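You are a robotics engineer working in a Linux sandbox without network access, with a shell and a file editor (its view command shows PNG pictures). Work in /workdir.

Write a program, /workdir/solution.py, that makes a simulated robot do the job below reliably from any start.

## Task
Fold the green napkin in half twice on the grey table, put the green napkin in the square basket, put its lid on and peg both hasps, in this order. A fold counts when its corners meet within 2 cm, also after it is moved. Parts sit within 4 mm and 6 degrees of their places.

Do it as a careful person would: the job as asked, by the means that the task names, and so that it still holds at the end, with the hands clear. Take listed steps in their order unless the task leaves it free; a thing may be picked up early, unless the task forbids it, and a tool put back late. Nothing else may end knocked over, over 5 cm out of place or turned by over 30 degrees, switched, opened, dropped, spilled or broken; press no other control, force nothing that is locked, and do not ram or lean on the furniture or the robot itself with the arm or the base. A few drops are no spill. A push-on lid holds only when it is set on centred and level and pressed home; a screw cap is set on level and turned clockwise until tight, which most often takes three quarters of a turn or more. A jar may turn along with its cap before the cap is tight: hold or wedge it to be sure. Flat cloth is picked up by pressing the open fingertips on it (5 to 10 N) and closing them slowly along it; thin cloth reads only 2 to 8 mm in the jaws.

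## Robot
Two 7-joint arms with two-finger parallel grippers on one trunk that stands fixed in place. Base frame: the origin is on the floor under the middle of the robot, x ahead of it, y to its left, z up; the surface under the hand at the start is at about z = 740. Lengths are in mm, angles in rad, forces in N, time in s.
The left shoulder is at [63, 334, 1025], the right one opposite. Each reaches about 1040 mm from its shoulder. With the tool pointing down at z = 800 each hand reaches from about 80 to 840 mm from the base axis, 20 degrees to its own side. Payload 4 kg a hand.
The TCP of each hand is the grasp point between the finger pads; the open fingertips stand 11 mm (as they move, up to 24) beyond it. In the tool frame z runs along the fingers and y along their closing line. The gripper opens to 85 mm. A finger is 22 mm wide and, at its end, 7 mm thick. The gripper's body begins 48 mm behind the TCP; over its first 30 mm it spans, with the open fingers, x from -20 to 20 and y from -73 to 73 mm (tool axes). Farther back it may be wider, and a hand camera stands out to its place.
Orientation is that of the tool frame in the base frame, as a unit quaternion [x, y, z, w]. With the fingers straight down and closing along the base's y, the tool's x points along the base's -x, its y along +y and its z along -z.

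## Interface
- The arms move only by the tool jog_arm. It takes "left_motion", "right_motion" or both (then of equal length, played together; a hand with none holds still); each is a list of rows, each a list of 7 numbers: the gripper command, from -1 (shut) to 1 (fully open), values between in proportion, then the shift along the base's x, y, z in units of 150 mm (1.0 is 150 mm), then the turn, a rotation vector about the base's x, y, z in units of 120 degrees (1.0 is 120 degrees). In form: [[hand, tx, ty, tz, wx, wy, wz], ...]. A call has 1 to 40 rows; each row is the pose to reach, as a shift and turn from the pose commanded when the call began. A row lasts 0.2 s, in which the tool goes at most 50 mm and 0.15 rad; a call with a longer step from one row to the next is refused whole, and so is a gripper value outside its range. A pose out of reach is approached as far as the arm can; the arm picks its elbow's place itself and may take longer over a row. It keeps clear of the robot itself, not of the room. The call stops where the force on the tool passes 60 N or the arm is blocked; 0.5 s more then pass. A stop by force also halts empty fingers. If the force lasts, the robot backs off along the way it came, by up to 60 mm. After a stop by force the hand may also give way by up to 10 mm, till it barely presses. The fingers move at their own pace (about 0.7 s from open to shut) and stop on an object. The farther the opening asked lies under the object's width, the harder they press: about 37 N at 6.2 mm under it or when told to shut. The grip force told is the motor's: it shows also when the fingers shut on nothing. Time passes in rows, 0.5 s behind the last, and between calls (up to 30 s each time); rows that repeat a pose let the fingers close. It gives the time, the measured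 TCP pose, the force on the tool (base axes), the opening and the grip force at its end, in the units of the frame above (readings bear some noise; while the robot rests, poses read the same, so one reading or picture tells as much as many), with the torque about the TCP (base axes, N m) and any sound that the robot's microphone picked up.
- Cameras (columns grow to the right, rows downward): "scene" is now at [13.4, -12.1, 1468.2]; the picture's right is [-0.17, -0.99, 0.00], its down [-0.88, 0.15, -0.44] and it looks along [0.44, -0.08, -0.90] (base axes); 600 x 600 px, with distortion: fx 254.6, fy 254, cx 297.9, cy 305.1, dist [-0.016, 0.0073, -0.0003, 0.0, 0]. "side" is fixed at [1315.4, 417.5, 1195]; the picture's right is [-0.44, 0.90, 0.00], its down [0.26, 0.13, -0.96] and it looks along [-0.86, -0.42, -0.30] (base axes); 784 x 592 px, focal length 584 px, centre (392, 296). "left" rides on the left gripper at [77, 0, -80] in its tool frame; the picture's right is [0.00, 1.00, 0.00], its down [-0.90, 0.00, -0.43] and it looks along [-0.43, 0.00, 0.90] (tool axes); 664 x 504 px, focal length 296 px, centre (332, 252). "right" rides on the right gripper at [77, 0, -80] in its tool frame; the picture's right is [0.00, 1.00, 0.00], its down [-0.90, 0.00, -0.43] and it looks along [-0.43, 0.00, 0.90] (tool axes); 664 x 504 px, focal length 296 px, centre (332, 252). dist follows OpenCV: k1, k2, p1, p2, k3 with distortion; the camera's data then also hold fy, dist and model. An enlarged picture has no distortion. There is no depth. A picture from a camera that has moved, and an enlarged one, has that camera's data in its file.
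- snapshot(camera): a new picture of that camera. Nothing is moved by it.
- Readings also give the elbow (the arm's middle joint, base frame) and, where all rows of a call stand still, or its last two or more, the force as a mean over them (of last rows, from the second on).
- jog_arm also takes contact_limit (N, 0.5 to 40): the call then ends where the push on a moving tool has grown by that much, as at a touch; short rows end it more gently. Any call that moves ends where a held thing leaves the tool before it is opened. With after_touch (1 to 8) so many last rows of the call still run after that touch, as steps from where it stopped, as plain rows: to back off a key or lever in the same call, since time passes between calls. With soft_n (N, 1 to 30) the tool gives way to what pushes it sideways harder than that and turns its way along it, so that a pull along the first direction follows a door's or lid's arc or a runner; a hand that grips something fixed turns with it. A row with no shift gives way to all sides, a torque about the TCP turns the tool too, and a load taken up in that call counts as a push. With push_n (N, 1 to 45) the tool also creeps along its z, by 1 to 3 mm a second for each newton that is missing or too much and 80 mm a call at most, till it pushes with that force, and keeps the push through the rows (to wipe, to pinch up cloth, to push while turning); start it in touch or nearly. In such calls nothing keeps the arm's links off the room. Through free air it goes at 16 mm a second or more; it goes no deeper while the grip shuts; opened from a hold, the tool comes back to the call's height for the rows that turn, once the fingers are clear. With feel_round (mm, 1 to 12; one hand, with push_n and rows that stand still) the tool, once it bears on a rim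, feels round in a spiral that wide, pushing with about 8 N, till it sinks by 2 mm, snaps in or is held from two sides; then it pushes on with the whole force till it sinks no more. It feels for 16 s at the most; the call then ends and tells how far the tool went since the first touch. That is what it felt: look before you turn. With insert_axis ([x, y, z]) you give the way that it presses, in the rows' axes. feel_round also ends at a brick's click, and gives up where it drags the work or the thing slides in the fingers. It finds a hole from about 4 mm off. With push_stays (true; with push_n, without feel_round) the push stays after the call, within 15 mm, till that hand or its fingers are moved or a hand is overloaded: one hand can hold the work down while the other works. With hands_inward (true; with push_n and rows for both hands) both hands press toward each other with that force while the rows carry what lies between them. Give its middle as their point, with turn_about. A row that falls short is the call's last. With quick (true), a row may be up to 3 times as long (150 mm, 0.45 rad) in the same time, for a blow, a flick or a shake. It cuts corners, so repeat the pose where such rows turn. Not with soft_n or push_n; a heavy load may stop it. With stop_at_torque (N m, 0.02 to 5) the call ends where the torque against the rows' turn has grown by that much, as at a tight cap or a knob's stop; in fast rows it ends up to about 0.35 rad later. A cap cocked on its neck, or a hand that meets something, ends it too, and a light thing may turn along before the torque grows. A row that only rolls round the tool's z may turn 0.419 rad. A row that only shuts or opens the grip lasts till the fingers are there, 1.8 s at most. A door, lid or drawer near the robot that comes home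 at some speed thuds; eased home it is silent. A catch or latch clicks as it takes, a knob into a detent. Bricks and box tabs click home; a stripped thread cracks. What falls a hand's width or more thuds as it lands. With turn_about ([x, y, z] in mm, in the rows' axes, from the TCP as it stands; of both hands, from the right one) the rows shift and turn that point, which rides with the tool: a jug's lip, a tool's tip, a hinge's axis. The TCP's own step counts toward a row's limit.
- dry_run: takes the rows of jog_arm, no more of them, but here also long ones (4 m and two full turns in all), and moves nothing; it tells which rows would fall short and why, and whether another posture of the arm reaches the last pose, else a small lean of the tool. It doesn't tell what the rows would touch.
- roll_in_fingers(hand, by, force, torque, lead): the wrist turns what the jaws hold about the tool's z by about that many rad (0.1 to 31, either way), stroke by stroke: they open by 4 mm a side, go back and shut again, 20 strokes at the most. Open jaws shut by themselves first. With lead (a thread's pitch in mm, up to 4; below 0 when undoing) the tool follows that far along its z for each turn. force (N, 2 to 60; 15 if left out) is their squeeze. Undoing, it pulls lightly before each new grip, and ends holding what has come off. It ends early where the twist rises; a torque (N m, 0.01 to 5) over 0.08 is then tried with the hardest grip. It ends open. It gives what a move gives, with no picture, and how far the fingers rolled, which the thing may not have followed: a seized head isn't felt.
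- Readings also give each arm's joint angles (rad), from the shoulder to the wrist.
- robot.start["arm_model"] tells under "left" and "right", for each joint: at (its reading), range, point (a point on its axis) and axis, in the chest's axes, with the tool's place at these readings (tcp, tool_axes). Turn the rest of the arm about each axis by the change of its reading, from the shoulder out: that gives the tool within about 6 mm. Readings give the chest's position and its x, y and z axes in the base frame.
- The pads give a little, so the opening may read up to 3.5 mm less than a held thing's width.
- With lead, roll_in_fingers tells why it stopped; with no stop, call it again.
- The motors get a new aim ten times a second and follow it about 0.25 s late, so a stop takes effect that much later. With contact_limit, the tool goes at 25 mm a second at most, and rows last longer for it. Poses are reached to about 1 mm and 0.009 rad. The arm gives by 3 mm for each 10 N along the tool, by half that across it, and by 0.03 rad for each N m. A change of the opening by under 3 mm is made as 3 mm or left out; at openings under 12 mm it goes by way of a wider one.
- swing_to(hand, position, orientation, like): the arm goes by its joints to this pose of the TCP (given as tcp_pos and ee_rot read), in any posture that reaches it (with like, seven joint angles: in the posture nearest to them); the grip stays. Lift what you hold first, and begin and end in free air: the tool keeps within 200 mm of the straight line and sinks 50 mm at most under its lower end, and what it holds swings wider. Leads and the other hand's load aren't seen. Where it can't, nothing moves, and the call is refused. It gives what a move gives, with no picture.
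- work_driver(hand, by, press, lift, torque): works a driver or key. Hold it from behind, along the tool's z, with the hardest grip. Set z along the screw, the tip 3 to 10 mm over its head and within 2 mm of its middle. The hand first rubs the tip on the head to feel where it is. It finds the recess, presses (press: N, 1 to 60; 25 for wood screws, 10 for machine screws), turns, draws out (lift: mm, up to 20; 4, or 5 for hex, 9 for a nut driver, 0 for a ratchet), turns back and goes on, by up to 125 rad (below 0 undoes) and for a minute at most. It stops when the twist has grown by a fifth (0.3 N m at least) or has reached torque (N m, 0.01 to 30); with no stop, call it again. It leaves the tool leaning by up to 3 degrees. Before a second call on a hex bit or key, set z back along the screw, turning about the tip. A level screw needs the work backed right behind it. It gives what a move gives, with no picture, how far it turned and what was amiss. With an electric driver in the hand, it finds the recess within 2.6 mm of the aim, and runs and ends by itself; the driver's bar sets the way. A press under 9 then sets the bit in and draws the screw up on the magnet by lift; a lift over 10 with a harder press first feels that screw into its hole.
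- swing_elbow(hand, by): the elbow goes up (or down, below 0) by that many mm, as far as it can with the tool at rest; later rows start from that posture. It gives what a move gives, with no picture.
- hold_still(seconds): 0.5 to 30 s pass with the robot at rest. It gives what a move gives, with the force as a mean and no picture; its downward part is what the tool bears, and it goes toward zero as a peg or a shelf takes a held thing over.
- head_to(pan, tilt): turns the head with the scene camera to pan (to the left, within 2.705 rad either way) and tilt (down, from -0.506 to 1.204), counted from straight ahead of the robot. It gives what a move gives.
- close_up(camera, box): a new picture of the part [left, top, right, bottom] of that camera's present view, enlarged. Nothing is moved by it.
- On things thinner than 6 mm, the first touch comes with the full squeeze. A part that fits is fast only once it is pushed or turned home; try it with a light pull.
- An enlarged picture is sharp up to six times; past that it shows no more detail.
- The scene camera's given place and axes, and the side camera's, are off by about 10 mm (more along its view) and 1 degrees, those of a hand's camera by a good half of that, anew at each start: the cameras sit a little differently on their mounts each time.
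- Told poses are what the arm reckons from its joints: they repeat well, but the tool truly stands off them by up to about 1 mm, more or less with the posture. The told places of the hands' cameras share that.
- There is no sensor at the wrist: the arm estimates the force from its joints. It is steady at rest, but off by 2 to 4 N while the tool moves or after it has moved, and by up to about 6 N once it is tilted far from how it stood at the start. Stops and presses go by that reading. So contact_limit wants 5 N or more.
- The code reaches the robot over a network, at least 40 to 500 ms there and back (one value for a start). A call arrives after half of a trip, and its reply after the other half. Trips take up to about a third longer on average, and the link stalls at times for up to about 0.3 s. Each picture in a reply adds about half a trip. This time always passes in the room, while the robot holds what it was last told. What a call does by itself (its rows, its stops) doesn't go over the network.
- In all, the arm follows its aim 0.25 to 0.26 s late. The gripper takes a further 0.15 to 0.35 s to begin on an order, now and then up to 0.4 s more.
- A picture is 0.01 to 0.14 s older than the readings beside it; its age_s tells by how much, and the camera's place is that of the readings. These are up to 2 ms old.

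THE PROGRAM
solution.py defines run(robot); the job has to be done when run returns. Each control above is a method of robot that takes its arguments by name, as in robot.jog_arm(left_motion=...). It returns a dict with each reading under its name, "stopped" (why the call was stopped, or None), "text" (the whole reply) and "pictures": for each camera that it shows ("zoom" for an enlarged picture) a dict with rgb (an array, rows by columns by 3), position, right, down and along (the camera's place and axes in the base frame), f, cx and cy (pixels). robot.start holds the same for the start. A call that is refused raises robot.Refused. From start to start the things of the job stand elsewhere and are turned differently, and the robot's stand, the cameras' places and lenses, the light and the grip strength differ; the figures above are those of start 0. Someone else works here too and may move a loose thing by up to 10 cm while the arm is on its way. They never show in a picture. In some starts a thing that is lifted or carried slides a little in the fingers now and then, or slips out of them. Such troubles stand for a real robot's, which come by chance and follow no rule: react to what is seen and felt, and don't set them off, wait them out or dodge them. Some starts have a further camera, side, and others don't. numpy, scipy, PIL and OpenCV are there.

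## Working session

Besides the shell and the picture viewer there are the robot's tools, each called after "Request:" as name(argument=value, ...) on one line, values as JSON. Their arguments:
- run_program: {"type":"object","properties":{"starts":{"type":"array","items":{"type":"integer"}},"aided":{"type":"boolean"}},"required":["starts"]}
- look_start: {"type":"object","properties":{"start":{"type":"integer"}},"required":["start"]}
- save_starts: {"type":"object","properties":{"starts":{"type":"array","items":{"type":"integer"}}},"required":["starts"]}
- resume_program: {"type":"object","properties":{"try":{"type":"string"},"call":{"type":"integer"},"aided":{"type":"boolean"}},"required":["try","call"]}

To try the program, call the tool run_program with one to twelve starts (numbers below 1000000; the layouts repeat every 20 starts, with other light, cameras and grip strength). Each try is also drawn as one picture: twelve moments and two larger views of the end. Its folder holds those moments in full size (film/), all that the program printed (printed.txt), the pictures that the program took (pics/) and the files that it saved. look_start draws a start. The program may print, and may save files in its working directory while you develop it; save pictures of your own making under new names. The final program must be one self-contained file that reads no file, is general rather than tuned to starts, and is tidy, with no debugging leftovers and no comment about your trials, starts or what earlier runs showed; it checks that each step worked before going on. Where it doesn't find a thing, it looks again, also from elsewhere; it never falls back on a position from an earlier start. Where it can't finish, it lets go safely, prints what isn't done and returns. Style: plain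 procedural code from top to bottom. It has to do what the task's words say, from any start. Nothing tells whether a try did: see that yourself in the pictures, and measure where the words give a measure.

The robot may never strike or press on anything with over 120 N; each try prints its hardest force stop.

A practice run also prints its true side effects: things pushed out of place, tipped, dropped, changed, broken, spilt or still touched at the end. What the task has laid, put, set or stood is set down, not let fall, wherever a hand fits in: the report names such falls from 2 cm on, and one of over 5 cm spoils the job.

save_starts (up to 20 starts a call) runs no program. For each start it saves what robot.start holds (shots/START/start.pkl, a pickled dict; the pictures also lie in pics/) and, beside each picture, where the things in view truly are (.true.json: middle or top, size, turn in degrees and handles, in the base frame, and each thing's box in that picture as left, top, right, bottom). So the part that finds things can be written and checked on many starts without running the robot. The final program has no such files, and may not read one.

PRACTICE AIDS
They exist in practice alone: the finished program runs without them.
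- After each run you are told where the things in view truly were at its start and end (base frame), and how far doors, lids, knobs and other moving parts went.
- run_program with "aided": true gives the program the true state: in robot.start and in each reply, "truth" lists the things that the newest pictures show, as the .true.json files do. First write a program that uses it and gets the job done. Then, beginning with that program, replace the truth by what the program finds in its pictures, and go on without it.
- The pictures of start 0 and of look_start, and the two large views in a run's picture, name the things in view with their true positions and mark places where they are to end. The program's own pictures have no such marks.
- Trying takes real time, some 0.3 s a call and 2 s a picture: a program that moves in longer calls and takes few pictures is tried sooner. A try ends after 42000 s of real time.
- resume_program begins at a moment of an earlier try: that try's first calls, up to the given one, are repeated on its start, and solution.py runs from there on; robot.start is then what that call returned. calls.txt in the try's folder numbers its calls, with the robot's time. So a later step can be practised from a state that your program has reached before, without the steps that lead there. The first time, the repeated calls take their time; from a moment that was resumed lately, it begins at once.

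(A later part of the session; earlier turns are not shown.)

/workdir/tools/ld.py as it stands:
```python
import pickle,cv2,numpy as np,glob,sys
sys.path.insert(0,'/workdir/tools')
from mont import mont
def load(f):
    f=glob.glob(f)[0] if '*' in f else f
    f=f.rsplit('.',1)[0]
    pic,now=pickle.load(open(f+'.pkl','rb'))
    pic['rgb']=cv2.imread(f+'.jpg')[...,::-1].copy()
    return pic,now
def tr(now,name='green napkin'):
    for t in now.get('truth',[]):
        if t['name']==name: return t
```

View /workdir/v/a.png

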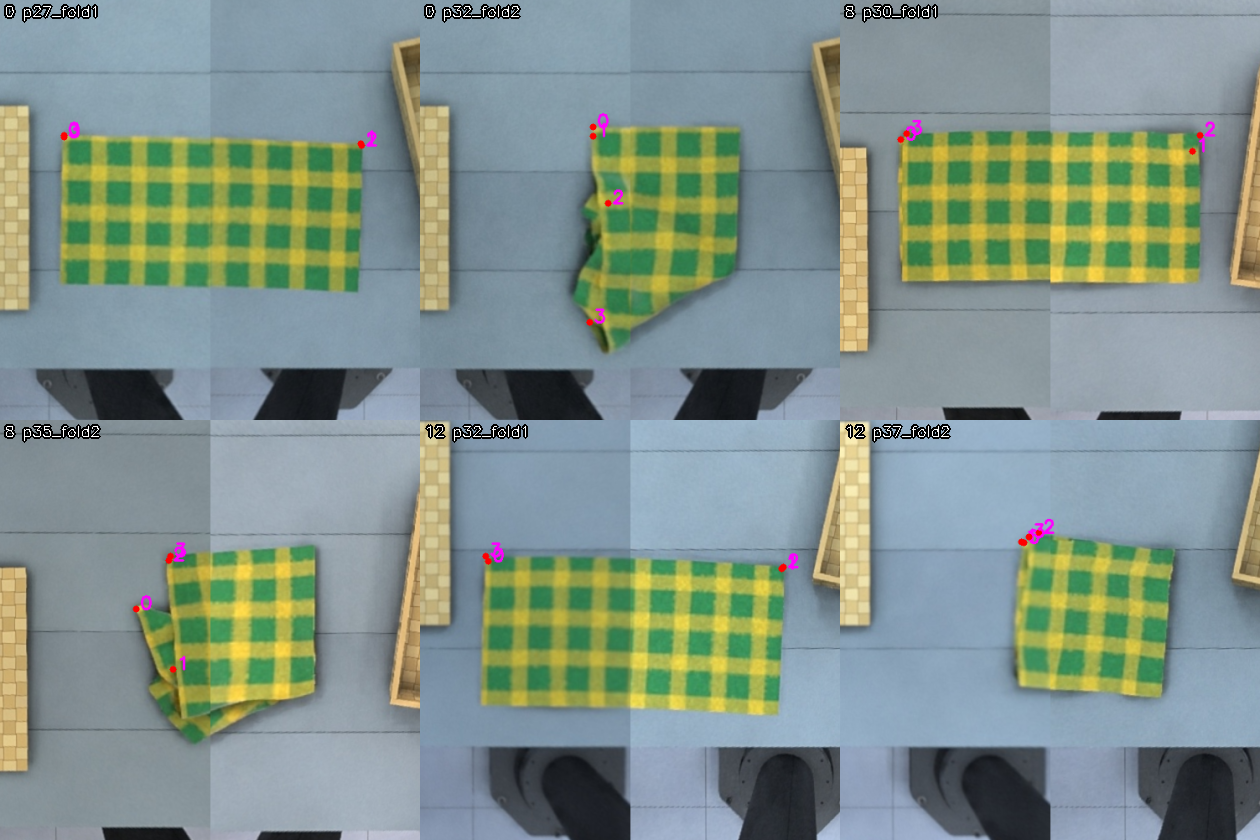

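```bash
cd /workdir; ls; ls runs | head -80; cat src/lib1.py
```

```text
__pycache__
pics
runs
shots
solution.py
src
start0
tools
v
002_start0
003_start0
003_start3
003_start9
004_start0
004_start1
004_start10
004_start11
004_start2
004_start3
004_start4
004_start5
004_start6
004_start7
004_start8
004_start9
005_start0
005_start1
005_start10
005_start11
005_start13
005_start15
005_start3
005_start4
005_start6
005_start7
005_start8
005_start9
006_start0
006_start11
006_start12
006_start14
006_start15
006_start16
006_start17
006_start19
006_start2
006_start4
006_start5
006_start7
007_start0
007_start1
007_start10
007_start12
007_start13
007_start16
007_start19
007_start3
007_start4
007_start6
007_start8
007_start9
import time
import cv2
import numpy as np
from scipy.optimize import least_squares
from scipy.spatial.transform import Rotation

HANDS = ("left", "right")
SIDE = {"left": 1, "right": -1}
SHOULDER = {"left": np.array([60.0, 335.0, 1025.0]), "right": np.array([60.0, -335.0, 1025.0])}
TABLE_Z = 740.0
UP = np.array([0.0, 0.0, 1.0])
TIP = 24.3
now = {}
grip = {"left": 85.0, "right": 85.0}

def note(reply):
    now.update({k: v for k, v in reply.items() if k != "pictures"})
    return reply

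def where(hand):
    return np.array(now[hand + "_tcp_pos"], float)

def facing(hand):
    return Rotation.from_quat(now[hand + "_ee_rot"])

def gap(hand):
    return now[hand + "_gripper_width"]

def at(xy, z):
    return np.array([xy[0], xy[1], z], float)

def unit(angle):
    return np.array([np.cos(angle), np.sin(angle)])

def heading(v):
    return np.arctan2(v[1], v[0])

def nearest(angle, to, period):
    return to + (angle - to + period / 2) % period - period / 2

def tool(yaw, lean=(0, 0)):
    """Fingers down, the camera toward yaw, the wrist leaning by lean (rad along x and y)."""
    return Rotation.from_rotvec([-lean[1], lean[0], 0]) * Rotation.from_euler("xz", [np.pi, yaw])

def bearing(hand, xy):
    return heading(np.asarray(xy)[:2] - SHOULDER[hand][:2])

def reaches(hand, pos, rot):
    return 272 < np.linalg.norm(pos - 309.5 * rot.apply(UP) - SHOULDER[hand]) < 718

def play(robot, tracks, **options):
    count = len(next(iter(tracks.values())))
    first = 0
    while first < count:
        last = min(first + 40, count)
        while any((t[last - 1][1] * facing(h).inv()).magnitude() > 2.8 for h, t in tracks.items()) or (last - first > 20 and any((r * facing(h).inv()).magnitude() > 2.8 for h, t in tracks.items() for _, r, _ in t[first:last])):
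            last -= 1
        motions = {}
        for hand, track in tracks.items():
            origin, back = where(hand), facing(hand).inv()
            motions[hand + "_motion"] = [
                [float(np.clip(width / 42.5 - 1, -1, 1)), *((pos - origin) / 150).tolist(),
                 *((rot * back).as_rotvec() / np.radians(120)).tolist()]
                for pos, rot, width in track[first:last]]
            grip[hand] = track[last - 1][2]
        reply = note(robot.jog_arm(**motions, **options))
        if reply["stopped"]:
            log('stopped', reply['stopped'][:110])
            break
        first = last
    return reply

def move(robot, speed=230.0, **goals):
    """goals: hand=[(pos, rot or None, width or None), ...]"""
    options = {k: goals.pop(k) for k in list(goals) if k not in HANDS}
    state = {h: (where(h), facing(h), grip[h]) for h in goals}
    tracks = {h: [] for h in goals}
    for leg in range(len(next(iter(goals.values())))):
        ends, turns, rows = {}, {}, 1
        for h in goals:
            goal = list(goals[h][leg]) + [None, None]
            ends[h] = tuple(state[h][i] if goal[i] is None else goal[i] for i in range(3))
            middle = tool(bearing(h, (state[h][0] + ends[h][0]) / 2))
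            turns[h] = middle, (state[h][1] * middle.inv()).as_rotvec(), (ends[h][1] * middle.inv()).as_rotvec()
            rows = max(rows, np.linalg.norm(ends[h][0] - state[h][0]) / (0.2 * speed), np.linalg.norm(turns[h][2] - turns[h][1]) / 0.14)
        rows = int(np.ceil(rows))
        for h in goals:
            middle, a, b = turns[h]
            for s in np.arange(1, rows + 1) / rows:
                tracks[h].append((state[h][0] + s * (ends[h][0] - state[h][0]), Rotation.from_rotvec(a + s * (b - a)) * middle, ends[h][2]))
            state[h] = ends[h]
    reply = play(robot, tracks, **options)
    for h in goals:
        e = np.linalg.norm(where(h) - state[h][0]), (facing(h) * state[h][1].inv()).magnitude()
        if not reply['stopped'] and (e[0] > 6 or e[1] > 0.04) and 'push_n' not in options: log('SHORT', h, np.round(e, 2), state[h][0].round(), now[h + '_joint angles'])
    return reply

def stand(robot, hand, pos, rot):
    like = [-SIDE[hand] * bearing(hand, pos), 0.4, 0, 1.5, 0, 1.25, 0]
    note(robot.swing_to(hand=hand, position=list(map(float, pos)), orientation=rot.as_quat().tolist(), like=like))

def project(pic, points):
    d = np.asarray(points, float) - pic["position"]
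    depth = d @ pic["along"]
    return np.stack([pic["cx"] + pic["f"] * (d @ pic["right"]) / depth, pic["cy"] + pic["f"] * (d @ pic["down"]) / depth], -1)

def top_view(pic, centre, half, z=TABLE_Z + 1, step=1.0):
    """rows along x, columns along y"""
    a = np.arange(-half, half + step / 2, step)
    x, y = np.meshgrid(centre[0] + a, centre[1] + a, indexing="ij")
    uv = project(pic, np.stack([x, y, np.full_like(x, z)], -1)).astype(np.float32)
    return cv2.remap(pic["rgb"], uv[..., 0] - 0.5, uv[..., 1] - 0.5, cv2.INTER_LINEAR)

camera_error = {"left": np.zeros(6), "right": np.zeros(6)}

def corrected(pic, error):
    """The picture with its camera shifted (mm) and turned (rad) in its own axes."""
    axes = np.array([pic["right"], pic["down"], pic["along"]]).T
    right, down, along = (axes @ Rotation.from_rotvec(error[3:]).as_matrix()).T
    return dict(pic, position=pic["position"] + axes @ error[:3], right=right, down=down, along=along)

def on_plane(pic, uv, z):
    rays = np.outer(uv[:, 0] - pic["cx"], pic["right"]) + np.outer(uv[:, 1] - pic["cy"], pic["down"]) + pic["f"] * np.asarray(pic["along"])
    return (pic["position"] + rays * ((z - pic["position"][2]) / rays[:, 2])[:, None])[:, :2]

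def mount_error(pics, centre, z):
    sift = cv2.SIFT_create(1500, contrastThreshold=0.01)
    found = []
    for pic in pics:
        keys, looks = sift.detectAndCompute(cv2.cvtColor(top_view(pic, centre, 200, z, 0.8), cv2.COLOR_RGB2GRAY), None)
        xy = (np.array([k.pt[::-1] for k in keys]) - 0.25) * 0.8 - 200 + centre
        uv = project(pic, np.c_[xy, np.full(len(xy), z)])
        seen = (uv > 8).all(1) & (uv < (656, 295)).all(1)
        found.append((uv[seen], xy[seen], looks[seen]))
    pairs = []
    for i in range(len(pics)):
        for j in range(i):
            best = cv2.BFMatcher().knnMatch(found[i][2], found[j][2], k=2)
            a, b = np.array([(p.queryIdx, p.trainIdx) for p, q in best if p.distance < 0.75 * q.distance], int).reshape(-1, 2).T
            near = np.linalg.norm(found[i][1][a] - found[j][1][b], axis=1) < 45
            pairs.append((i, j, found[i][0][a[near]], found[j][0][b[near]]))

    def misses(error):
        cams = [corrected(pic, error) for pic in pics]
        return np.concatenate([(on_plane(cams[i], a, z) - on_plane(cams[j], b, z)).ravel() for i, j, a, b in pairs])

    error = np.zeros(6)
    for scale in (6, 2, 0.5):
        error = least_squares(misses, error, loss="cauchy", f_scale=scale, x_scale=[1, 1, 1, .003, .003, .003]).x
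    r = np.linalg.norm(misses(error).reshape(-1, 2), axis=1)
    return error, (r < 1.5).sum(), len(r)
```

```bash
cd /workdir; cat src/dbg.py; cat src/cloth.py
```

```text
LAYOUTS = {0: [413, -354, 1079, 376, 18, 1059], 1: [478, -259, 996, 441, 132, 1071], 2: [470, -561, 1019, 376, 0, 1042], 3: [498, -382, 1021, 535, 97, 1003], 4: [519, -430, 1044, 454, 75, 1024], 5: [508, -530, 1034, 376, 10, 992], 6: [480, -518, 1078, 374, 41, 1059], 7: [492, -569, 1017, 376, -10, 1035], 8: [461, -473, 1084, 375, 21, 1009], 9: [420, -345, 1087, 541, 48, 1092], 10: [500, -373, 1010, 455, 67, 1073], 11: [472, -270, 1027, 520, 159, 1024], 12: [496, -223, 1001, 525, 142, 1033], 13: [472, -344, 1054, 375, 28, 1035], 14: [469, -370, 1079, 376, 27, 1017], 15: [434, -327, 1078, 376, 18, 1005], 16: [490, -236, 993, 502, 209, 1035], 17: [462, -286, 1014, 436, 146, 1094], 18: [486, -243, 1025, 436, 145, 1094], 19: [407, -477, 1099, 543, -27, 1060]}
LOG = open('log.txt', 'w')
def log(*a):
    print(*a, file=LOG, flush=True)
def layout_of(robot):
    v = np.array(list(robot.start['right_tcp_pos']) + list(robot.start['left_tcp_pos']))
    return min(LAYOUTS, key=lambda k: np.abs(v - LAYOUTS[k]).sum())
def P(*a): return np.array(a, float)
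def tr(reply=None, name='green napkin'):
    for t in (reply or now).get('truth', []):
        if t['name'] == name: return t
def rep(tag, hands=HANDS):
    log(tag, 't=%.1f' % now['t'], 'wall=%.0f' % (time.time() - T0), ' | '.join('%s %s F%s w%.1f g%.0f q3 %.1f q7 %.1f' % (h[0], now[h+'_tcp_pos'], np.round(now[h+'_contact_force']).astype(int).tolist(), now[h+'_gripper_width'], now[h+'_grasp_force'], now[h+'_joint angles'][2], now[h+'_joint angles'][6]) for h in hands))
def trs(name): return [t for t in now.get('truth', []) if t['name'] == name]
T0 = time.time()
NPIC = [0]
def snap(robot, cam, box=None, tag=''):
    import pickle
    r = note(robot.close_up(camera=cam, box=box) if box else robot.snapshot(camera=cam))
    t = tr(r)
    pic = r['pictures']['zoom' if box else cam]
    NPIC[0] += 1
    name = 'p%02d_%s_%s' % (NPIC[0], cam, tag)
    cv2.imwrite(name + '.jpg', pic['rgb'][..., ::-1], [1, 96])
    pickle.dump(({k: v for k, v in pic.items() if k != 'rgb'}, dict(now)), open(name + '.pkl', 'wb'))
    log('   ', name, *([np.array(t['own_corners'], int).tolist(), t['lies_open'], t['top_z']] if t else []))
    return pic
NAPKIN = 360.0
VIEW = 330

def photo(robot, hand, tag=''):
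    return corrected(snap(robot, hand, tag=tag), camera_error[hand])

def square(centre, yaw, long, wide):
    return np.array([centre + a * long / 2 * unit(yaw) + b * wide / 2 * unit(yaw + np.pi / 2) for a, b in ((1, 1), (1, -1), (-1, -1), (-1, 1))])

def paint(shape, polygons):
    mask = np.zeros(shape, np.uint8)
    for p in polygons:
        cv2.fillConvexPoly(mask, cv2.convexHull(np.round(np.asarray(p)[:, ::-1]).astype(np.int32)), 1)
    return mask

def disc(radius):
    return cv2.getStructuringElement(cv2.MORPH_ELLIPSE, (2 * radius + 1, 2 * radius + 1))

def outlines(things):
    return [square(c, yaw, *size) for c, yaw in things for size in ((236, 236), (304, 44))]

def tints(view):
    """Red and blue against green, with the table's grey as 1."""
    rgb = cv2.GaussianBlur(view.astype(np.float32), (0, 0), 1) + 3
    red, blue = rgb[..., 0] / rgb[..., 1], rgb[..., 2] / rgb[..., 1]
    grey = (rgb[..., 1] > 70) & (np.abs(red - 0.93) < 0.2) & (np.abs(blue - 1.05) < 0.2)
    return red / np.median(red[grey]), blue / np.median(blue[grey]), rgb[..., 1]

def cloth_in(pic, centre, things):
    red, blue, light = tints(top_view(pic, centre, VIEW))
    coloured = (np.minimum(red, blue) < 0.68) & (blue < 0.93) & (light > 20)
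    hidden = [np.r_[p, on_plane(pic, project(pic, np.c_[p, np.full(4, top)]), TABLE_Z)] for thing, top in things for p in outlines([thing])]
    coloured &= cv2.dilate(paint(red.shape, [p - centre + VIEW for p in hidden]), disc(3)) == 0
    green = cv2.morphologyEx((coloured & (red < 0.8)).astype(np.uint8), cv2.MORPH_OPEN, disc(1))
    return coloured & (cv2.dilate(green, disc(26)) > 0)

def survey(robot, y, things, tag='top'):
    centre = np.array([480.0, y])
    move(robot, **{h: [(at(centre + (0, SIDE[h] * 130), 1050), tool(SIDE[h] * np.pi / 2), 50)] for h in HANDS})
    left, right = (cloth_in(photo(robot, h, tag), centre, things) for h in HANDS)
    mask = cv2.morphologyEx(np.c_[right[:, :VIEW], left[:, VIEW:]].astype(np.uint8), cv2.MORPH_OPEN, disc(1))
    rim = max(cv2.findContours(mask, cv2.RETR_EXTERNAL, cv2.CHAIN_APPROX_NONE)[0], key=cv2.contourArea)
    return rim[:, 0, ::-1] + centre - VIEW

def area(rim):
    return cv2.contourArea(rim.astype(np.float32))

def raster(rim, origin, yaw, size, polygons=()):
    """The outline filled in, rows along yaw, with origin in the middle."""
    axes = np.array([unit(yaw), unit(yaw + np.pi / 2)]).T
    mask = np.zeros((2 * size + 1, 2 * size + 1), np.uint8)
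    cv2.fillPoly(mask, [np.round(((rim - origin) @ axes + size)[:, ::-1]).astype(np.int32)], 1)
    return mask, paint(mask.shape, [(p - origin) @ axes + size for p in polygons]), axes

def far_corners(rim, width, lane, things):
    """For each hand the pinch nearest to its far corner that lies on the cloth and clear of other things."""
    middle, options = rim.mean(0), {h: [] for h in HANDS}
    for hand in HANDS:
        for yaw in SIDE[hand] * np.arange(-0.48, 2.0, 0.171):
            mask, blocked, axes = raster(rim, middle, yaw, 300, outlines(things))
            fits = cv2.erode(mask, np.ones((27, 71), np.uint8)) > cv2.dilate(blocked, np.ones((57, int(width) + 80), np.uint8))
            spots = middle + (np.argwhere(fits[::2, ::2]) * 2 - 300) @ axes.T
            spots = spots[np.linalg.norm(spots - SHOULDER[hand][:2], axis=1) < 715]
            inner = spots[:, 1] - SIDE[hand] * (56 + 16 * abs(np.cos(yaw)))
            options[hand].append(np.c_[spots @ unit(SIDE[hand] * 0.95), spots, np.full(len(spots), yaw), inner])
    left, right = (np.concatenate(options[h]) for h in HANDS)
    pairs = []
    for y in middle[1] + np.arange(-150, 151, 4):
        sides = left[left[:, 4] > y], right[right[:, 4] < y]
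        if all(len(side) for side in sides):
            pairs.append([side[np.argmax(side[:, 0])] for side in sides])
    if pairs:
        return {h: (b[1:3], b[3]) for h, b in zip(HANDS, max(pairs, key=lambda p: p[0][0] + p[1][0]))}
    hand, side = ("left", left) if middle[1] < lane else ("right", right)
    best = side[np.argmax(side[:, 0])]
    return {hand: (best[1:3], best[3])}

def skew(rim):
    return nearest(np.radians(cv2.minAreaRect(rim.astype(np.float32))[2]), 0, np.pi / 2)

def pinch(robot, spots, width, force=8, floor=TABLE_Z):
    reach = TIP - 57.15 + np.sqrt(57.15 ** 2 - (width / 2 - 5) ** 2)
    move(robot, **{h: [(at(p, 860), tool(yaw), width), (at(p, floor + reach + 3),)] for h, (p, yaw) in spots.items()})
    play(robot, {h: [(where(h), facing(h), w) for w in [width] * 2 + [0] * 4] for h in spots}, push_n=force); rep('PINCH', spots)
    start = {h: at(p, where(h)[2]) for h, (p, yaw) in spots.items()}
    move(robot, **{h: [(start[h] + 45 * UP,)] for h in spots}); rep('lifted', spots)
    return all(gap(h) > 1.4 for h in spots)

def let_go(robot, hands):
    move(robot, **{h: [(at(where(h), TABLE_Z + TIP + 18),), (None, None, 50), (None,), (at(where(h), 880),)] for h in hands})

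def tip_of(hand):
    return where(hand) + TIP * facing(hand).apply(UP)

def pair(middle, span, z, line, lean=(0, 0), yaws=None):
    """Poses of both hands with their fingertips span apart; line points from the right one to the left one."""
    poses = {}
    for h in HANDS:
        rot = tool(yaws[h] if yaws else line + np.pi * (h == "right"), lean)
        poses[h] = at(middle + SIDE[h] * span / 2 * unit(line), z) - TIP * rot.apply(UP), rot
    return poses

def carry(robot, poses, **options):
    return move(robot, **{h: [p[h] for p in poses] for h in HANDS}, **options)

def spread(robot, rim, lane, things):
    width = 45 if area(rim) > 0.5 * NAPKIN ** 2 else 55
    spots = far_corners(rim, width, lane, things)
    log('spots', spots)
    if len(spots) == 1:
        idle = next(h for h in HANDS if h not in spots)
        move(robot, **{idle: [(where(idle) + (0, SIDE[idle] * 200, 0),)]})
        if pinch(robot, spots, width):
            move(robot, **{h: [(at((560, lane + SIDE[h] * 130), 810),)] for h in spots})
        return let_go(robot, spots)
    if not pinch(robot, spots, width):
        return let_go(robot, HANDS)
    line = spots["left"][0] - spots["right"][0]
    yaws = {h: SIDE[h] * np.clip(SIDE[h] * (spots[h][1] + np.pi / 2 - heading(line)), -0.2, 1.7) for h in HANDS}
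    span = np.linalg.norm(line) - 5
    hang, lean = np.array([715, lane]), (-0.6, 0)
    carry(robot, [pair(hang, span, 1110, np.pi / 2, lean, yaws)]); rep('up')
    carry(robot, [pair(hang, 345, 1110, np.pi / 2, lean, yaws)], contact_limit=5); rep('stretch')
    span = np.linalg.norm(tip_of("left") - tip_of("right")) - 5
    snap(robot, 'scene', tag='taut')
    carry(robot, [pair(hang - (back, 0), span, z, np.pi / 2, (-lean, 0), yaws) for back, z, lean in ((0, 1095, 0.6), (95, 1045, 0.45), (390, 758, 0))], speed=200); rep('laid')
    move(robot, **{h: [(None, None, 40), (None,), (where(h) + 70 * UP,)] for h in HANDS})

def edge_line(rim, origin, along, low, high):
    """A point and direction of the rim's straight edge that passes near origin."""
    d = rim - origin
    near = rim[(d @ along > low) & (d @ along < high) & (np.abs(d @ [-along[1], along[0]]) < 25)]
    if len(near) < 20:
        return origin, along
    vx, vy, x, y = cv2.fitLine(near.astype(np.float32), cv2.DIST_HUBER, 1, 0.01, 0.01).ravel()
    return np.array([x, y]), np.array([vx, vy]) * np.sign(np.dot([vx, vy], along))

def crossing(a, b):
    return a[0] + a[1] * np.linalg.solve(np.c_[a[1], -b[1]], b[0] - a[0])[0]

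def flat_half(rim):
    """The middles of the side edges if the far half lies flat, else None."""
    yaw = skew(rim)
    tips = {h: rim[np.argmax(rim @ unit(yaw + SIDE[h] * np.pi / 4))] for h in HANDS}
    yaw = heading(tips["left"] - tips["right"]) - np.pi / 2
    far = edge_line(rim, tips["right"], unit(yaw + np.pi / 2), 25, 335)
    sides = {h: edge_line(rim, tips[h], -unit(yaw), 25, 215) for h in HANDS}
    corners = {h: crossing(far, sides[h]) for h in HANDS}
    middles = {h: corners[h] + NAPKIN / 2 * sides[h][1] for h in HANDS}
    frame = [corners["left"], corners["right"], corners["right"] + 215 * sides["right"][1], corners["left"] + 215 * sides["left"][1]]
    points = np.concatenate([np.linspace(frame[i], frame[(i + 1) % 4], 40) for i in (3, 0, 1)])
    stray = max(abs(cv2.pointPolygonTest(rim.astype(np.float32), tuple(map(float, p)), True)) for p in points)
    widths = [np.linalg.norm(p["left"] - p["right"]) for p in (corners, middles)]
    log('FLAT stray %.1f' % stray, np.round(widths), 'area %.2f' % (area(rim) / NAPKIN ** 2), np.round(list(corners.values())).tolist())
    return middles if stray < 8 and min(widths) > NAPKIN - 12 and area(rim) > 0.74 * NAPKIN ** 2 else None

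def fold(robot, middles, inset, end, line, drag):
    """Pinches the fold's line at its ends, lifts till both halves hang and lays them down together."""
    across = heading(middles["left"] - middles["right"])
    spots = {h: (middles[h] - SIDE[h] * inset[h] * unit(across), across + (h == "right") * np.pi) for h in HANDS}
    log('spots', spots)
    if not pinch(robot, spots, 45, 9):
        return let_go(robot, HANDS)
    span = np.linalg.norm(spots["left"][0] - spots["right"][0])
    middle = (spots["left"][0] + spots["right"][0]) / 2
    way = unit(drag)
    carry(robot, [pair(middle, span, 950, across), pair(end - 225 * way, span + 1, 940, line)]); rep('hanging')
    note(robot.hold_still(seconds=1)); snap(robot, 'scene', tag='hang'); snap(robot, 'side', tag='hang')
    lean = V['lean'] * way
    carry(robot, [pair(end - 225 * way, span, 912, line), pair(end - 140 * way, span, 872, line), pair(end - 15 * way, span, 755, line, lean), pair(end, span, 748 + 8 * V['lean'], line, lean)], speed=150); rep('laid')
    snap(robot, 'left', tag='laid')
    move(robot, speed=100, **{h: [(None, None, 24), (None,), (where(h) + at(45 * way, 2),), (where(h) + at(55 * way, 60),)] for h in HANDS})
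    return True
```

```bash
cd /workdir; cat src/exp5.py; cat src/exp4.py; cat tools/sv.py
```

```text
V = {}
def corners_log(tag):
    t = tr()
    if not t: return
    c = np.array(t['own_corners']); d = np.linalg.norm(c[:, None] - c, axis=2)
    log('##', tag, c.astype(int).tolist(), 'open', t['lies_open'], 'top', t['top_z'], 'dist', np.sort(d[np.triu_indices(4, 1)]).round().astype(int).tolist())
def calibrate(robot, targets):
    pics = {h: [] for h in HANDS}
    for d, z, yaw in [((-70, 0), 1050, 0), ((0, 70), 980, -1.2), ((30, 0), 920, 0), ((0, -70), 980, 1.3)]:
        move(robot, **{h: [(at(targets[h][0] + np.array(d) * (1, SIDE[h]), z), tool(yaw * SIDE[h]))] for h in HANDS})
        for h in HANDS: pics[h].append(snap(robot, h, tag='cal'))
    for h in HANDS:
        camera_error[h], good, total = mount_error(pics[h], *targets[h]); log('CAL', h, camera_error[h].round(3), good, total)
def pose_of(name):
    t = tr(name=name); return P(*t['centre'][:2]), np.radians(t['yaw'] + 90)
def run(robot):
    note(robot.start)
    k = layout_of(robot)
    v = STARTS.index(k)
    V.update(lean=[0, 0.35][v % 2], close=[0, np.pi / 2][v // 2 % 2], W=[85, 60, 85][v // 4], off=[0, 0, 25][v // 4])
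    log('layout', k, V)
    lid = pose_of('plaited lid'); basket = pose_of('plaited basket'); nap = P(*tr()['centre'][:2]); pegs = [t['centre'] for t in trs('basket peg')]
    for h in HANDS:
        stand(robot, h, P(480, SIDE[h] * 260, 1090), tool(0, (-0.2, 0)))
    calibrate(robot, {'left': (lid[0], 752), 'right': (basket[0], 745)})
    lane = max([p[:, 1].max() for p in outlines([basket])] + [p[1] + 30 for p in pegs]) + 215
    for attempt in range(3):
        snap(robot, 'left'); lid = pose_of('plaited lid')
        park = P(max(lid[0][0], 420), lane + 180 + 35 + 118)
        turn = nearest(-lid[1], 0, np.pi)
        if np.linalg.norm(lid[0] - park) < 10 and abs(turn) < 0.1: break
        move(robot, left=[(at(lid[0], 860), tool(-turn / 2 + 0.3), 60)]); snap(robot, 'left', tag='knob'); lid = pose_of('plaited lid')
        move(robot, left=[(at(lid[0], 830),), (at(lid[0], 781),), (None, None, 0)])
        move(robot, left=[(at(lid[0], 795),), (at(park, 795),), (None, tool(turn / 2 + 0.3)), (at(park, 782),)]); rep('lid down', ['left'])
        move(robot, left=[(None, None, 60), (at(where('left'), 900),)])
    snap(robot, 'right'); basket = pose_of('plaited basket')
    things = [(lid, 752), (basket, 800)]; flat = [lid, basket]
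    y = nap[1]
    middles = None
    for it in range(5):
        rim = survey(robot, y, things); corners_log('survey %d' % it)
        middles = flat_half(rim) if it else None
        if middles or it == 4: break
        spread(robot, rim, lane, flat)
        y = lane
    if not middles: return
    if not fold(robot, middles, {'left': 16, 'right': 16}, P(400, lane), np.pi / 2, np.pi): return
    rim = survey(robot, lane, things, 'fold1'); corners_log('FOLD1')
    (cx, cy), size, angle = cv2.minAreaRect(rim.astype(np.float32)); log('rect', cx, cy, size, angle)
    yaw = skew(rim); c = P(cx, cy)
    middles = {h: c + SIDE[h] * min(size) / 2 * unit(yaw) for h in HANDS}
    move(robot, left=[(at(c + (90, 130), 950), tool(0))], right=[(at(c + (-90, -130), 950), tool(0.3))])
    move(robot, left=[(at(c + (90, 30), 900), tool(0))], right=[(at(c + (-90, -30), 900), tool(3.0))]); rep('turned')
    if not fold(robot, middles, {'left': 16, 'right': 18}, P(480, lane - 110), 0, -np.pi / 2): return
    move(robot, left=[(P(520, lane + 130, 1000), tool(0))], right=[(P(400, lane - 200, 1000), tool(1.5))])
    rim = survey(robot, lane, things, 'fold2'); corners_log('FOLD2')
    (cx, cy), size, angle = cv2.minAreaRect(rim.astype(np.float32)); log('rect', cx, cy, size, angle)
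    yaw = skew(rim); c = P(cx, cy)
    off = V['off'] * (unit(yaw) + unit(yaw + np.pi / 2))
    hand_yaw = yaw + V['close']
    move(robot, left=[(P(480, lane + 260, 1000), tool(1.2))], right=[(at(c + off, 900), tool(hand_yaw))])
    ok = pinch(robot, {'right': (c + off, hand_yaw)}, V['W'], 10, TABLE_Z + 3)
    move(robot, right=[(at(c + off, 900),)]); snap(robot, 'side', [230, 250, 480, 440], tag='carry'); snap(robot, 'right', tag='carry'); corners_log('CARRY')
    turn = nearest(basket[1] - yaw, 0, np.pi / 2)
    goal = basket[0] + Rotation.from_euler('z', turn).apply(at(off, 0))[:2]
    move(robot, speed=150, right=[(at(goal, 900), tool(hand_yaw + turn)), (at(goal, 777),)]); rep('in basket', ['right'])
    snap(robot, 'right', tag='down'); corners_log('DOWN')
    play(robot, {'right': [(where('right'), facing('right'), w) for w in [0, 0, V['W'], V['W']]]}, push_n=5); rep('opened', ['right'])
    move(robot, right=[(at(goal, 950),)])
    snap(robot, 'right', tag='end'); corners_log('END')
STARTS = [0, 1, 3, 4, 6, 8, 9, 10, 12, 13, 16, 19]
def show(name):
    for t in trs(name): log('      ', name, t['centre'], t['yaw'], t['tilt'], t['foot_top_z'])
def look(robot, hand, xy, z, yaw, tag, lean=(0, 0)):
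    move(robot, **{hand: [(at(xy, z), tool(yaw, lean))]})
    return snap(robot, hand, tag=tag)
def run(robot):
    note(robot.start)
    k = layout_of(robot)
    v = [0, 2, 4, 5, 7, 11, 12, 14, 15, 16, 17, 19].index(k)
    err = [0, 1.5, 3, 4.5][v % 4]; yerr = np.radians([0, 1, 2][v // 4]); ed = unit(v * 1.1)
    log('layout', k, err, yerr)
    lid = tr(name='plaited lid'); nap = P(*tr()['centre'][:2]); bas = tr(name='plaited basket'); tab = tr(name='grey table')['top']
    for h in HANDS:
        stand(robot, h, P(480, SIDE[h] * 260, 1090), tool(0, (-0.2, 0)))
    for h in HANDS: snap(robot, h, tag='first')
    snap(robot, 'scene', tag='first')
    lp = P(*lid['centre'][:2]); bp = P(*bas['centre'][:2])
    T = {'left': lp, 'right': bp}
    for i, (d, z, yaw) in enumerate([((0, 0), 1000, -1.4), ((0, 0), 900, 0), ((0, 0), 1000, 1.4), ((-40, 0), 1090, 0)]):
        move(robot, **{h: [(at(T[h] + d, z), tool(yaw * SIDE[h]))] for h in HANDS})
        for h in HANDS: snap(robot, h, tag='cal%d' % i)
    rep('calibrated')
    # left hand brings the lid to the middle
    lid = tr(name='plaited lid') or lid
    snap(robot, 'scene', tag='s'); lid = tr(name='plaited lid'); bas = tr(name='plaited basket'); lp = P(*lid['centre'][:2]); bp = P(*bas['centre'][:2])
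    turn = nearest(np.radians(bas['yaw'] - lid['yaw']), 0, np.pi)
    look(robot, 'left', lp, 860, -turn / 2, 'knob'); show('plaited lid')
    lp = P(*tr(name='plaited lid')['centre'][:2])
    move(robot, left=[(at(lp, 781), None, 60), (None, None, 0)]); rep('knob', ['left'])
    mid = P(480, tab[1] + 150)
    move(robot, left=[(at(lp, 860),), (at(lp + (0, 20), 860), tool(turn / 2))]); snap(robot, 'left', tag='heldlid'); show('plaited lid')
    nap = P(*tr()['centre'][:2]) if tr() else nap
    mid = P(max(470, 0), min(tab[1] + 380, 235))
    mid = P(380, 235) if tab[1] + 400 > 235 else P(400, tab[1] + 400)
    move(robot, left=[(at(mid, 860),), (at(mid, 800),)])
    move(robot, left=[(at(mid, 776),)], contact_limit=6); rep('lid down', ['left'])
    move(robot, left=[(None, None, 60), (at(mid, 900),), (P(450, 500, 1000), tool(0), 85)])
    look(robot, 'right', mid, 880, 0.6, 'knob'); show('plaited lid')
    lid = tr(name='plaited lid'); lp = P(*lid['centre'][:2])
    turn = nearest(np.radians(bas['yaw'] - lid['yaw']), 0, np.pi)
    y0 = nearest(np.radians(lid['yaw']), 0.2, np.pi / 2)
    move(robot, right=[(at(lp, 830), tool(y0), 60), (at(lp, 781),), (None, None, 0)]); rep('knob', ['right'])
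    move(robot, right=[(at(lp, 865),)]); snap(robot, 'right', tag='heldlid'); show('plaited lid')
    move(robot, right=[(at(bp, 865), tool(y0 + turn + yerr))]); snap(robot, 'right', tag='overbasket'); show('plaited lid')
    snap(robot, 'scene', tag='s'); show('plaited lid'); show('plaited basket')
    bas = tr(name='plaited basket'); bp = P(*bas['centre'][:2])
    move(robot, right=[(at(bp + err * ed, 850),)])
    move(robot, right=[(at(bp + err * ed, 825),)], contact_limit=6); rep('lid touch', ['right'])
    snap(robot, 'right', tag='touch'); show('plaited lid'); show('plaited basket')
    r = play(robot, {'right': [(where('right'), facing('right'), 0)] * 3}, push_n=10, feel_round=5); rep('lid felt', ['right']); log(r['text'][:420])
    snap(robot, 'right', tag='felt'); show('plaited lid'); show('plaited basket')
    move(robot, right=[(None, None, 60), (where('right') + 140 * UP, None, 60)])
    snap(robot, 'right', tag='lidon'); show('plaited lid'); show('plaited basket')
    snap(robot, 'scene', tag='s')
    pegs = [P(*t['centre'][:2]) for t in trs('basket peg')]
    bas = tr(name='plaited basket'); bp = P(*bas['centre'][:2])
    for j, (peg, s) in enumerate(zip(pegs, (1, -1))):
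        hole = bp + s * 135 * unit(np.radians(bas['yaw'] + 90))
        best = None
        for lean in (0, 0.15, 0.3, 0.45):
            picks = [a for a in np.arange(-1.8, 1.9, 0.3) if reaches('right', at(peg, 786), tool(a + bearing('right', peg), lean * unit(a + bearing('right', peg))))]
            puts = [a for a in np.arange(-1.8, 1.9, 0.3) if all(reaches('right', at(hole, z), tool(a + bearing('right', hole), lean * unit(a + bearing('right', hole)))) for z in (830, 880))]
            if picks and puts: break
        a, b = min(picks, key=abs) + bearing('right', peg), min(puts, key=abs) + bearing('right', hole)
        ra, rb = tool(a, lean * unit(a)), tool(b, lean * unit(b))
        log('peg', peg, 'hole', hole, 'lean', lean, a, b)
        move(robot, right=[(at(hole, 900), rb, 50)]); snap(robot, 'right', tag='hole')
        move(robot, right=[(at(peg, 900), ra, 50), (at(peg, 860),)]); snap(robot, 'right', tag='peg'); show('basket peg')
        peg = min((P(*t['centre'][:2]) for t in trs('basket peg')), key=lambda p: np.linalg.norm(p - peg), default=peg)
        aim = at(peg, 772) - 14 * ra.apply(UP)
        move(robot, right=[(aim + 30 * UP,), (aim,), (None, None, 0)]); rep('peg gripped', ['right'])
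        off = where('right') - at(peg, 740)
        off = (rb * ra.inv()).apply(off)
        move(robot, right=[(aim + 100 * UP,), (at(hole, 840) + off, rb)]); snap(robot, 'right', tag='heldpeg'); show('basket peg')
        e = [0, 1.2, 2.4, 3.5][(v + j) % 4] * unit(v + 2 * j)
        move(robot, right=[(at(hole + e, 814) + off,)])
        move(robot, right=[(at(hole + e, 778) + off,)], contact_limit=6); rep('peg touch e=%.1f tip z %.1f' % (np.linalg.norm(e), where('right')[2] - off[2]), ['right'])
        r = play(robot, {'right': [(where('right'), facing('right'), 0)] * 3}, push_n=10, feel_round=4, insert_axis=[0, 0, -1]); rep('peg felt tip z %.1f' % (where('right')[2] - off[2]), ['right']); log(r['text'][:420])
        move(robot, right=[(None, None, 45), (where('right') + 70 * UP, None, 45)])
        snap(robot, 'right', tag='pegin'); show('basket peg'); show('plaited lid'); show('plaited basket')
    look(robot, 'right', bp, 1000, 0, 'end')
    rep('end')
"""stitched survey views: sv.py out run tagregex cols width starts..."""
import sys,glob,re,os
sys.path.insert(0,'/workdir/tools')
from ld import *
exec(open('/workdir/src/lib1.py').read())
def errors(d):
    E={}
    for h,v in re.findall(r'CAL (\w+) \[([^\]]*)\]',open(d+'/log.txt').read()): E[h]=np.array(v.replace(',',' ').split(),float)
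    return E
def stitched(fl,fr,E,half=250,x=470):
    (pl,nl),(pr,nr)=load(fl),load(fr)
    c=np.array([x,(nl['left_tcp_pos'][1]+nl['right_tcp_pos'][1])/2])
    a,b=top_view(corrected(pl,E['left']),c,half),top_view(corrected(pr,E['right']),c,half)
    v=np.concatenate([b[:,:half],a[:,half:]],1)[::-1,::-1,::-1].copy()
    t=tr(nl) or tr(nr)
    if t:
        for i,p in enumerate(t['own_corners']):
            q=(int(half-(p[1]-c[1])),int(half-(p[0]-c[0])))
            cv2.circle(v,q,4,(0,0,255),-1); cv2.putText(v,str(i),(q[0]+5,q[1]),0,.7,(255,0,255),2)
    return v
if __name__=='__main__':
    out,run,tag,cols,w=sys.argv[1:6]; cols=int(cols); ims=[];labs=[]
    for s in sys.argv[6:]:
        d=f'/workdir/runs/{run}_start{s}'; E=errors(d)
        fs=sorted(glob.glob(d+'/p*.jpg'),key=lambda f:int(re.search(r'/p(\d+)_',f)[1]))
        row=[(f,fs[i+1]) for i,f in enumerate(fs[:-1]) if re.search(r'_left_(%s)\.jpg'%tag,f)]
        for f,g in row: ims.append(stitched(f,g,E)); labs.append(s+' '+os.path.basename(f)[:-4].replace('_left',''))
        if os.environ.get('ROWS'):
            while len(ims)%cols: ims.append(ims[0]*0); labs.append('')
    cv2.imwrite(out,mont(ims,cols,int(w),labs))
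```

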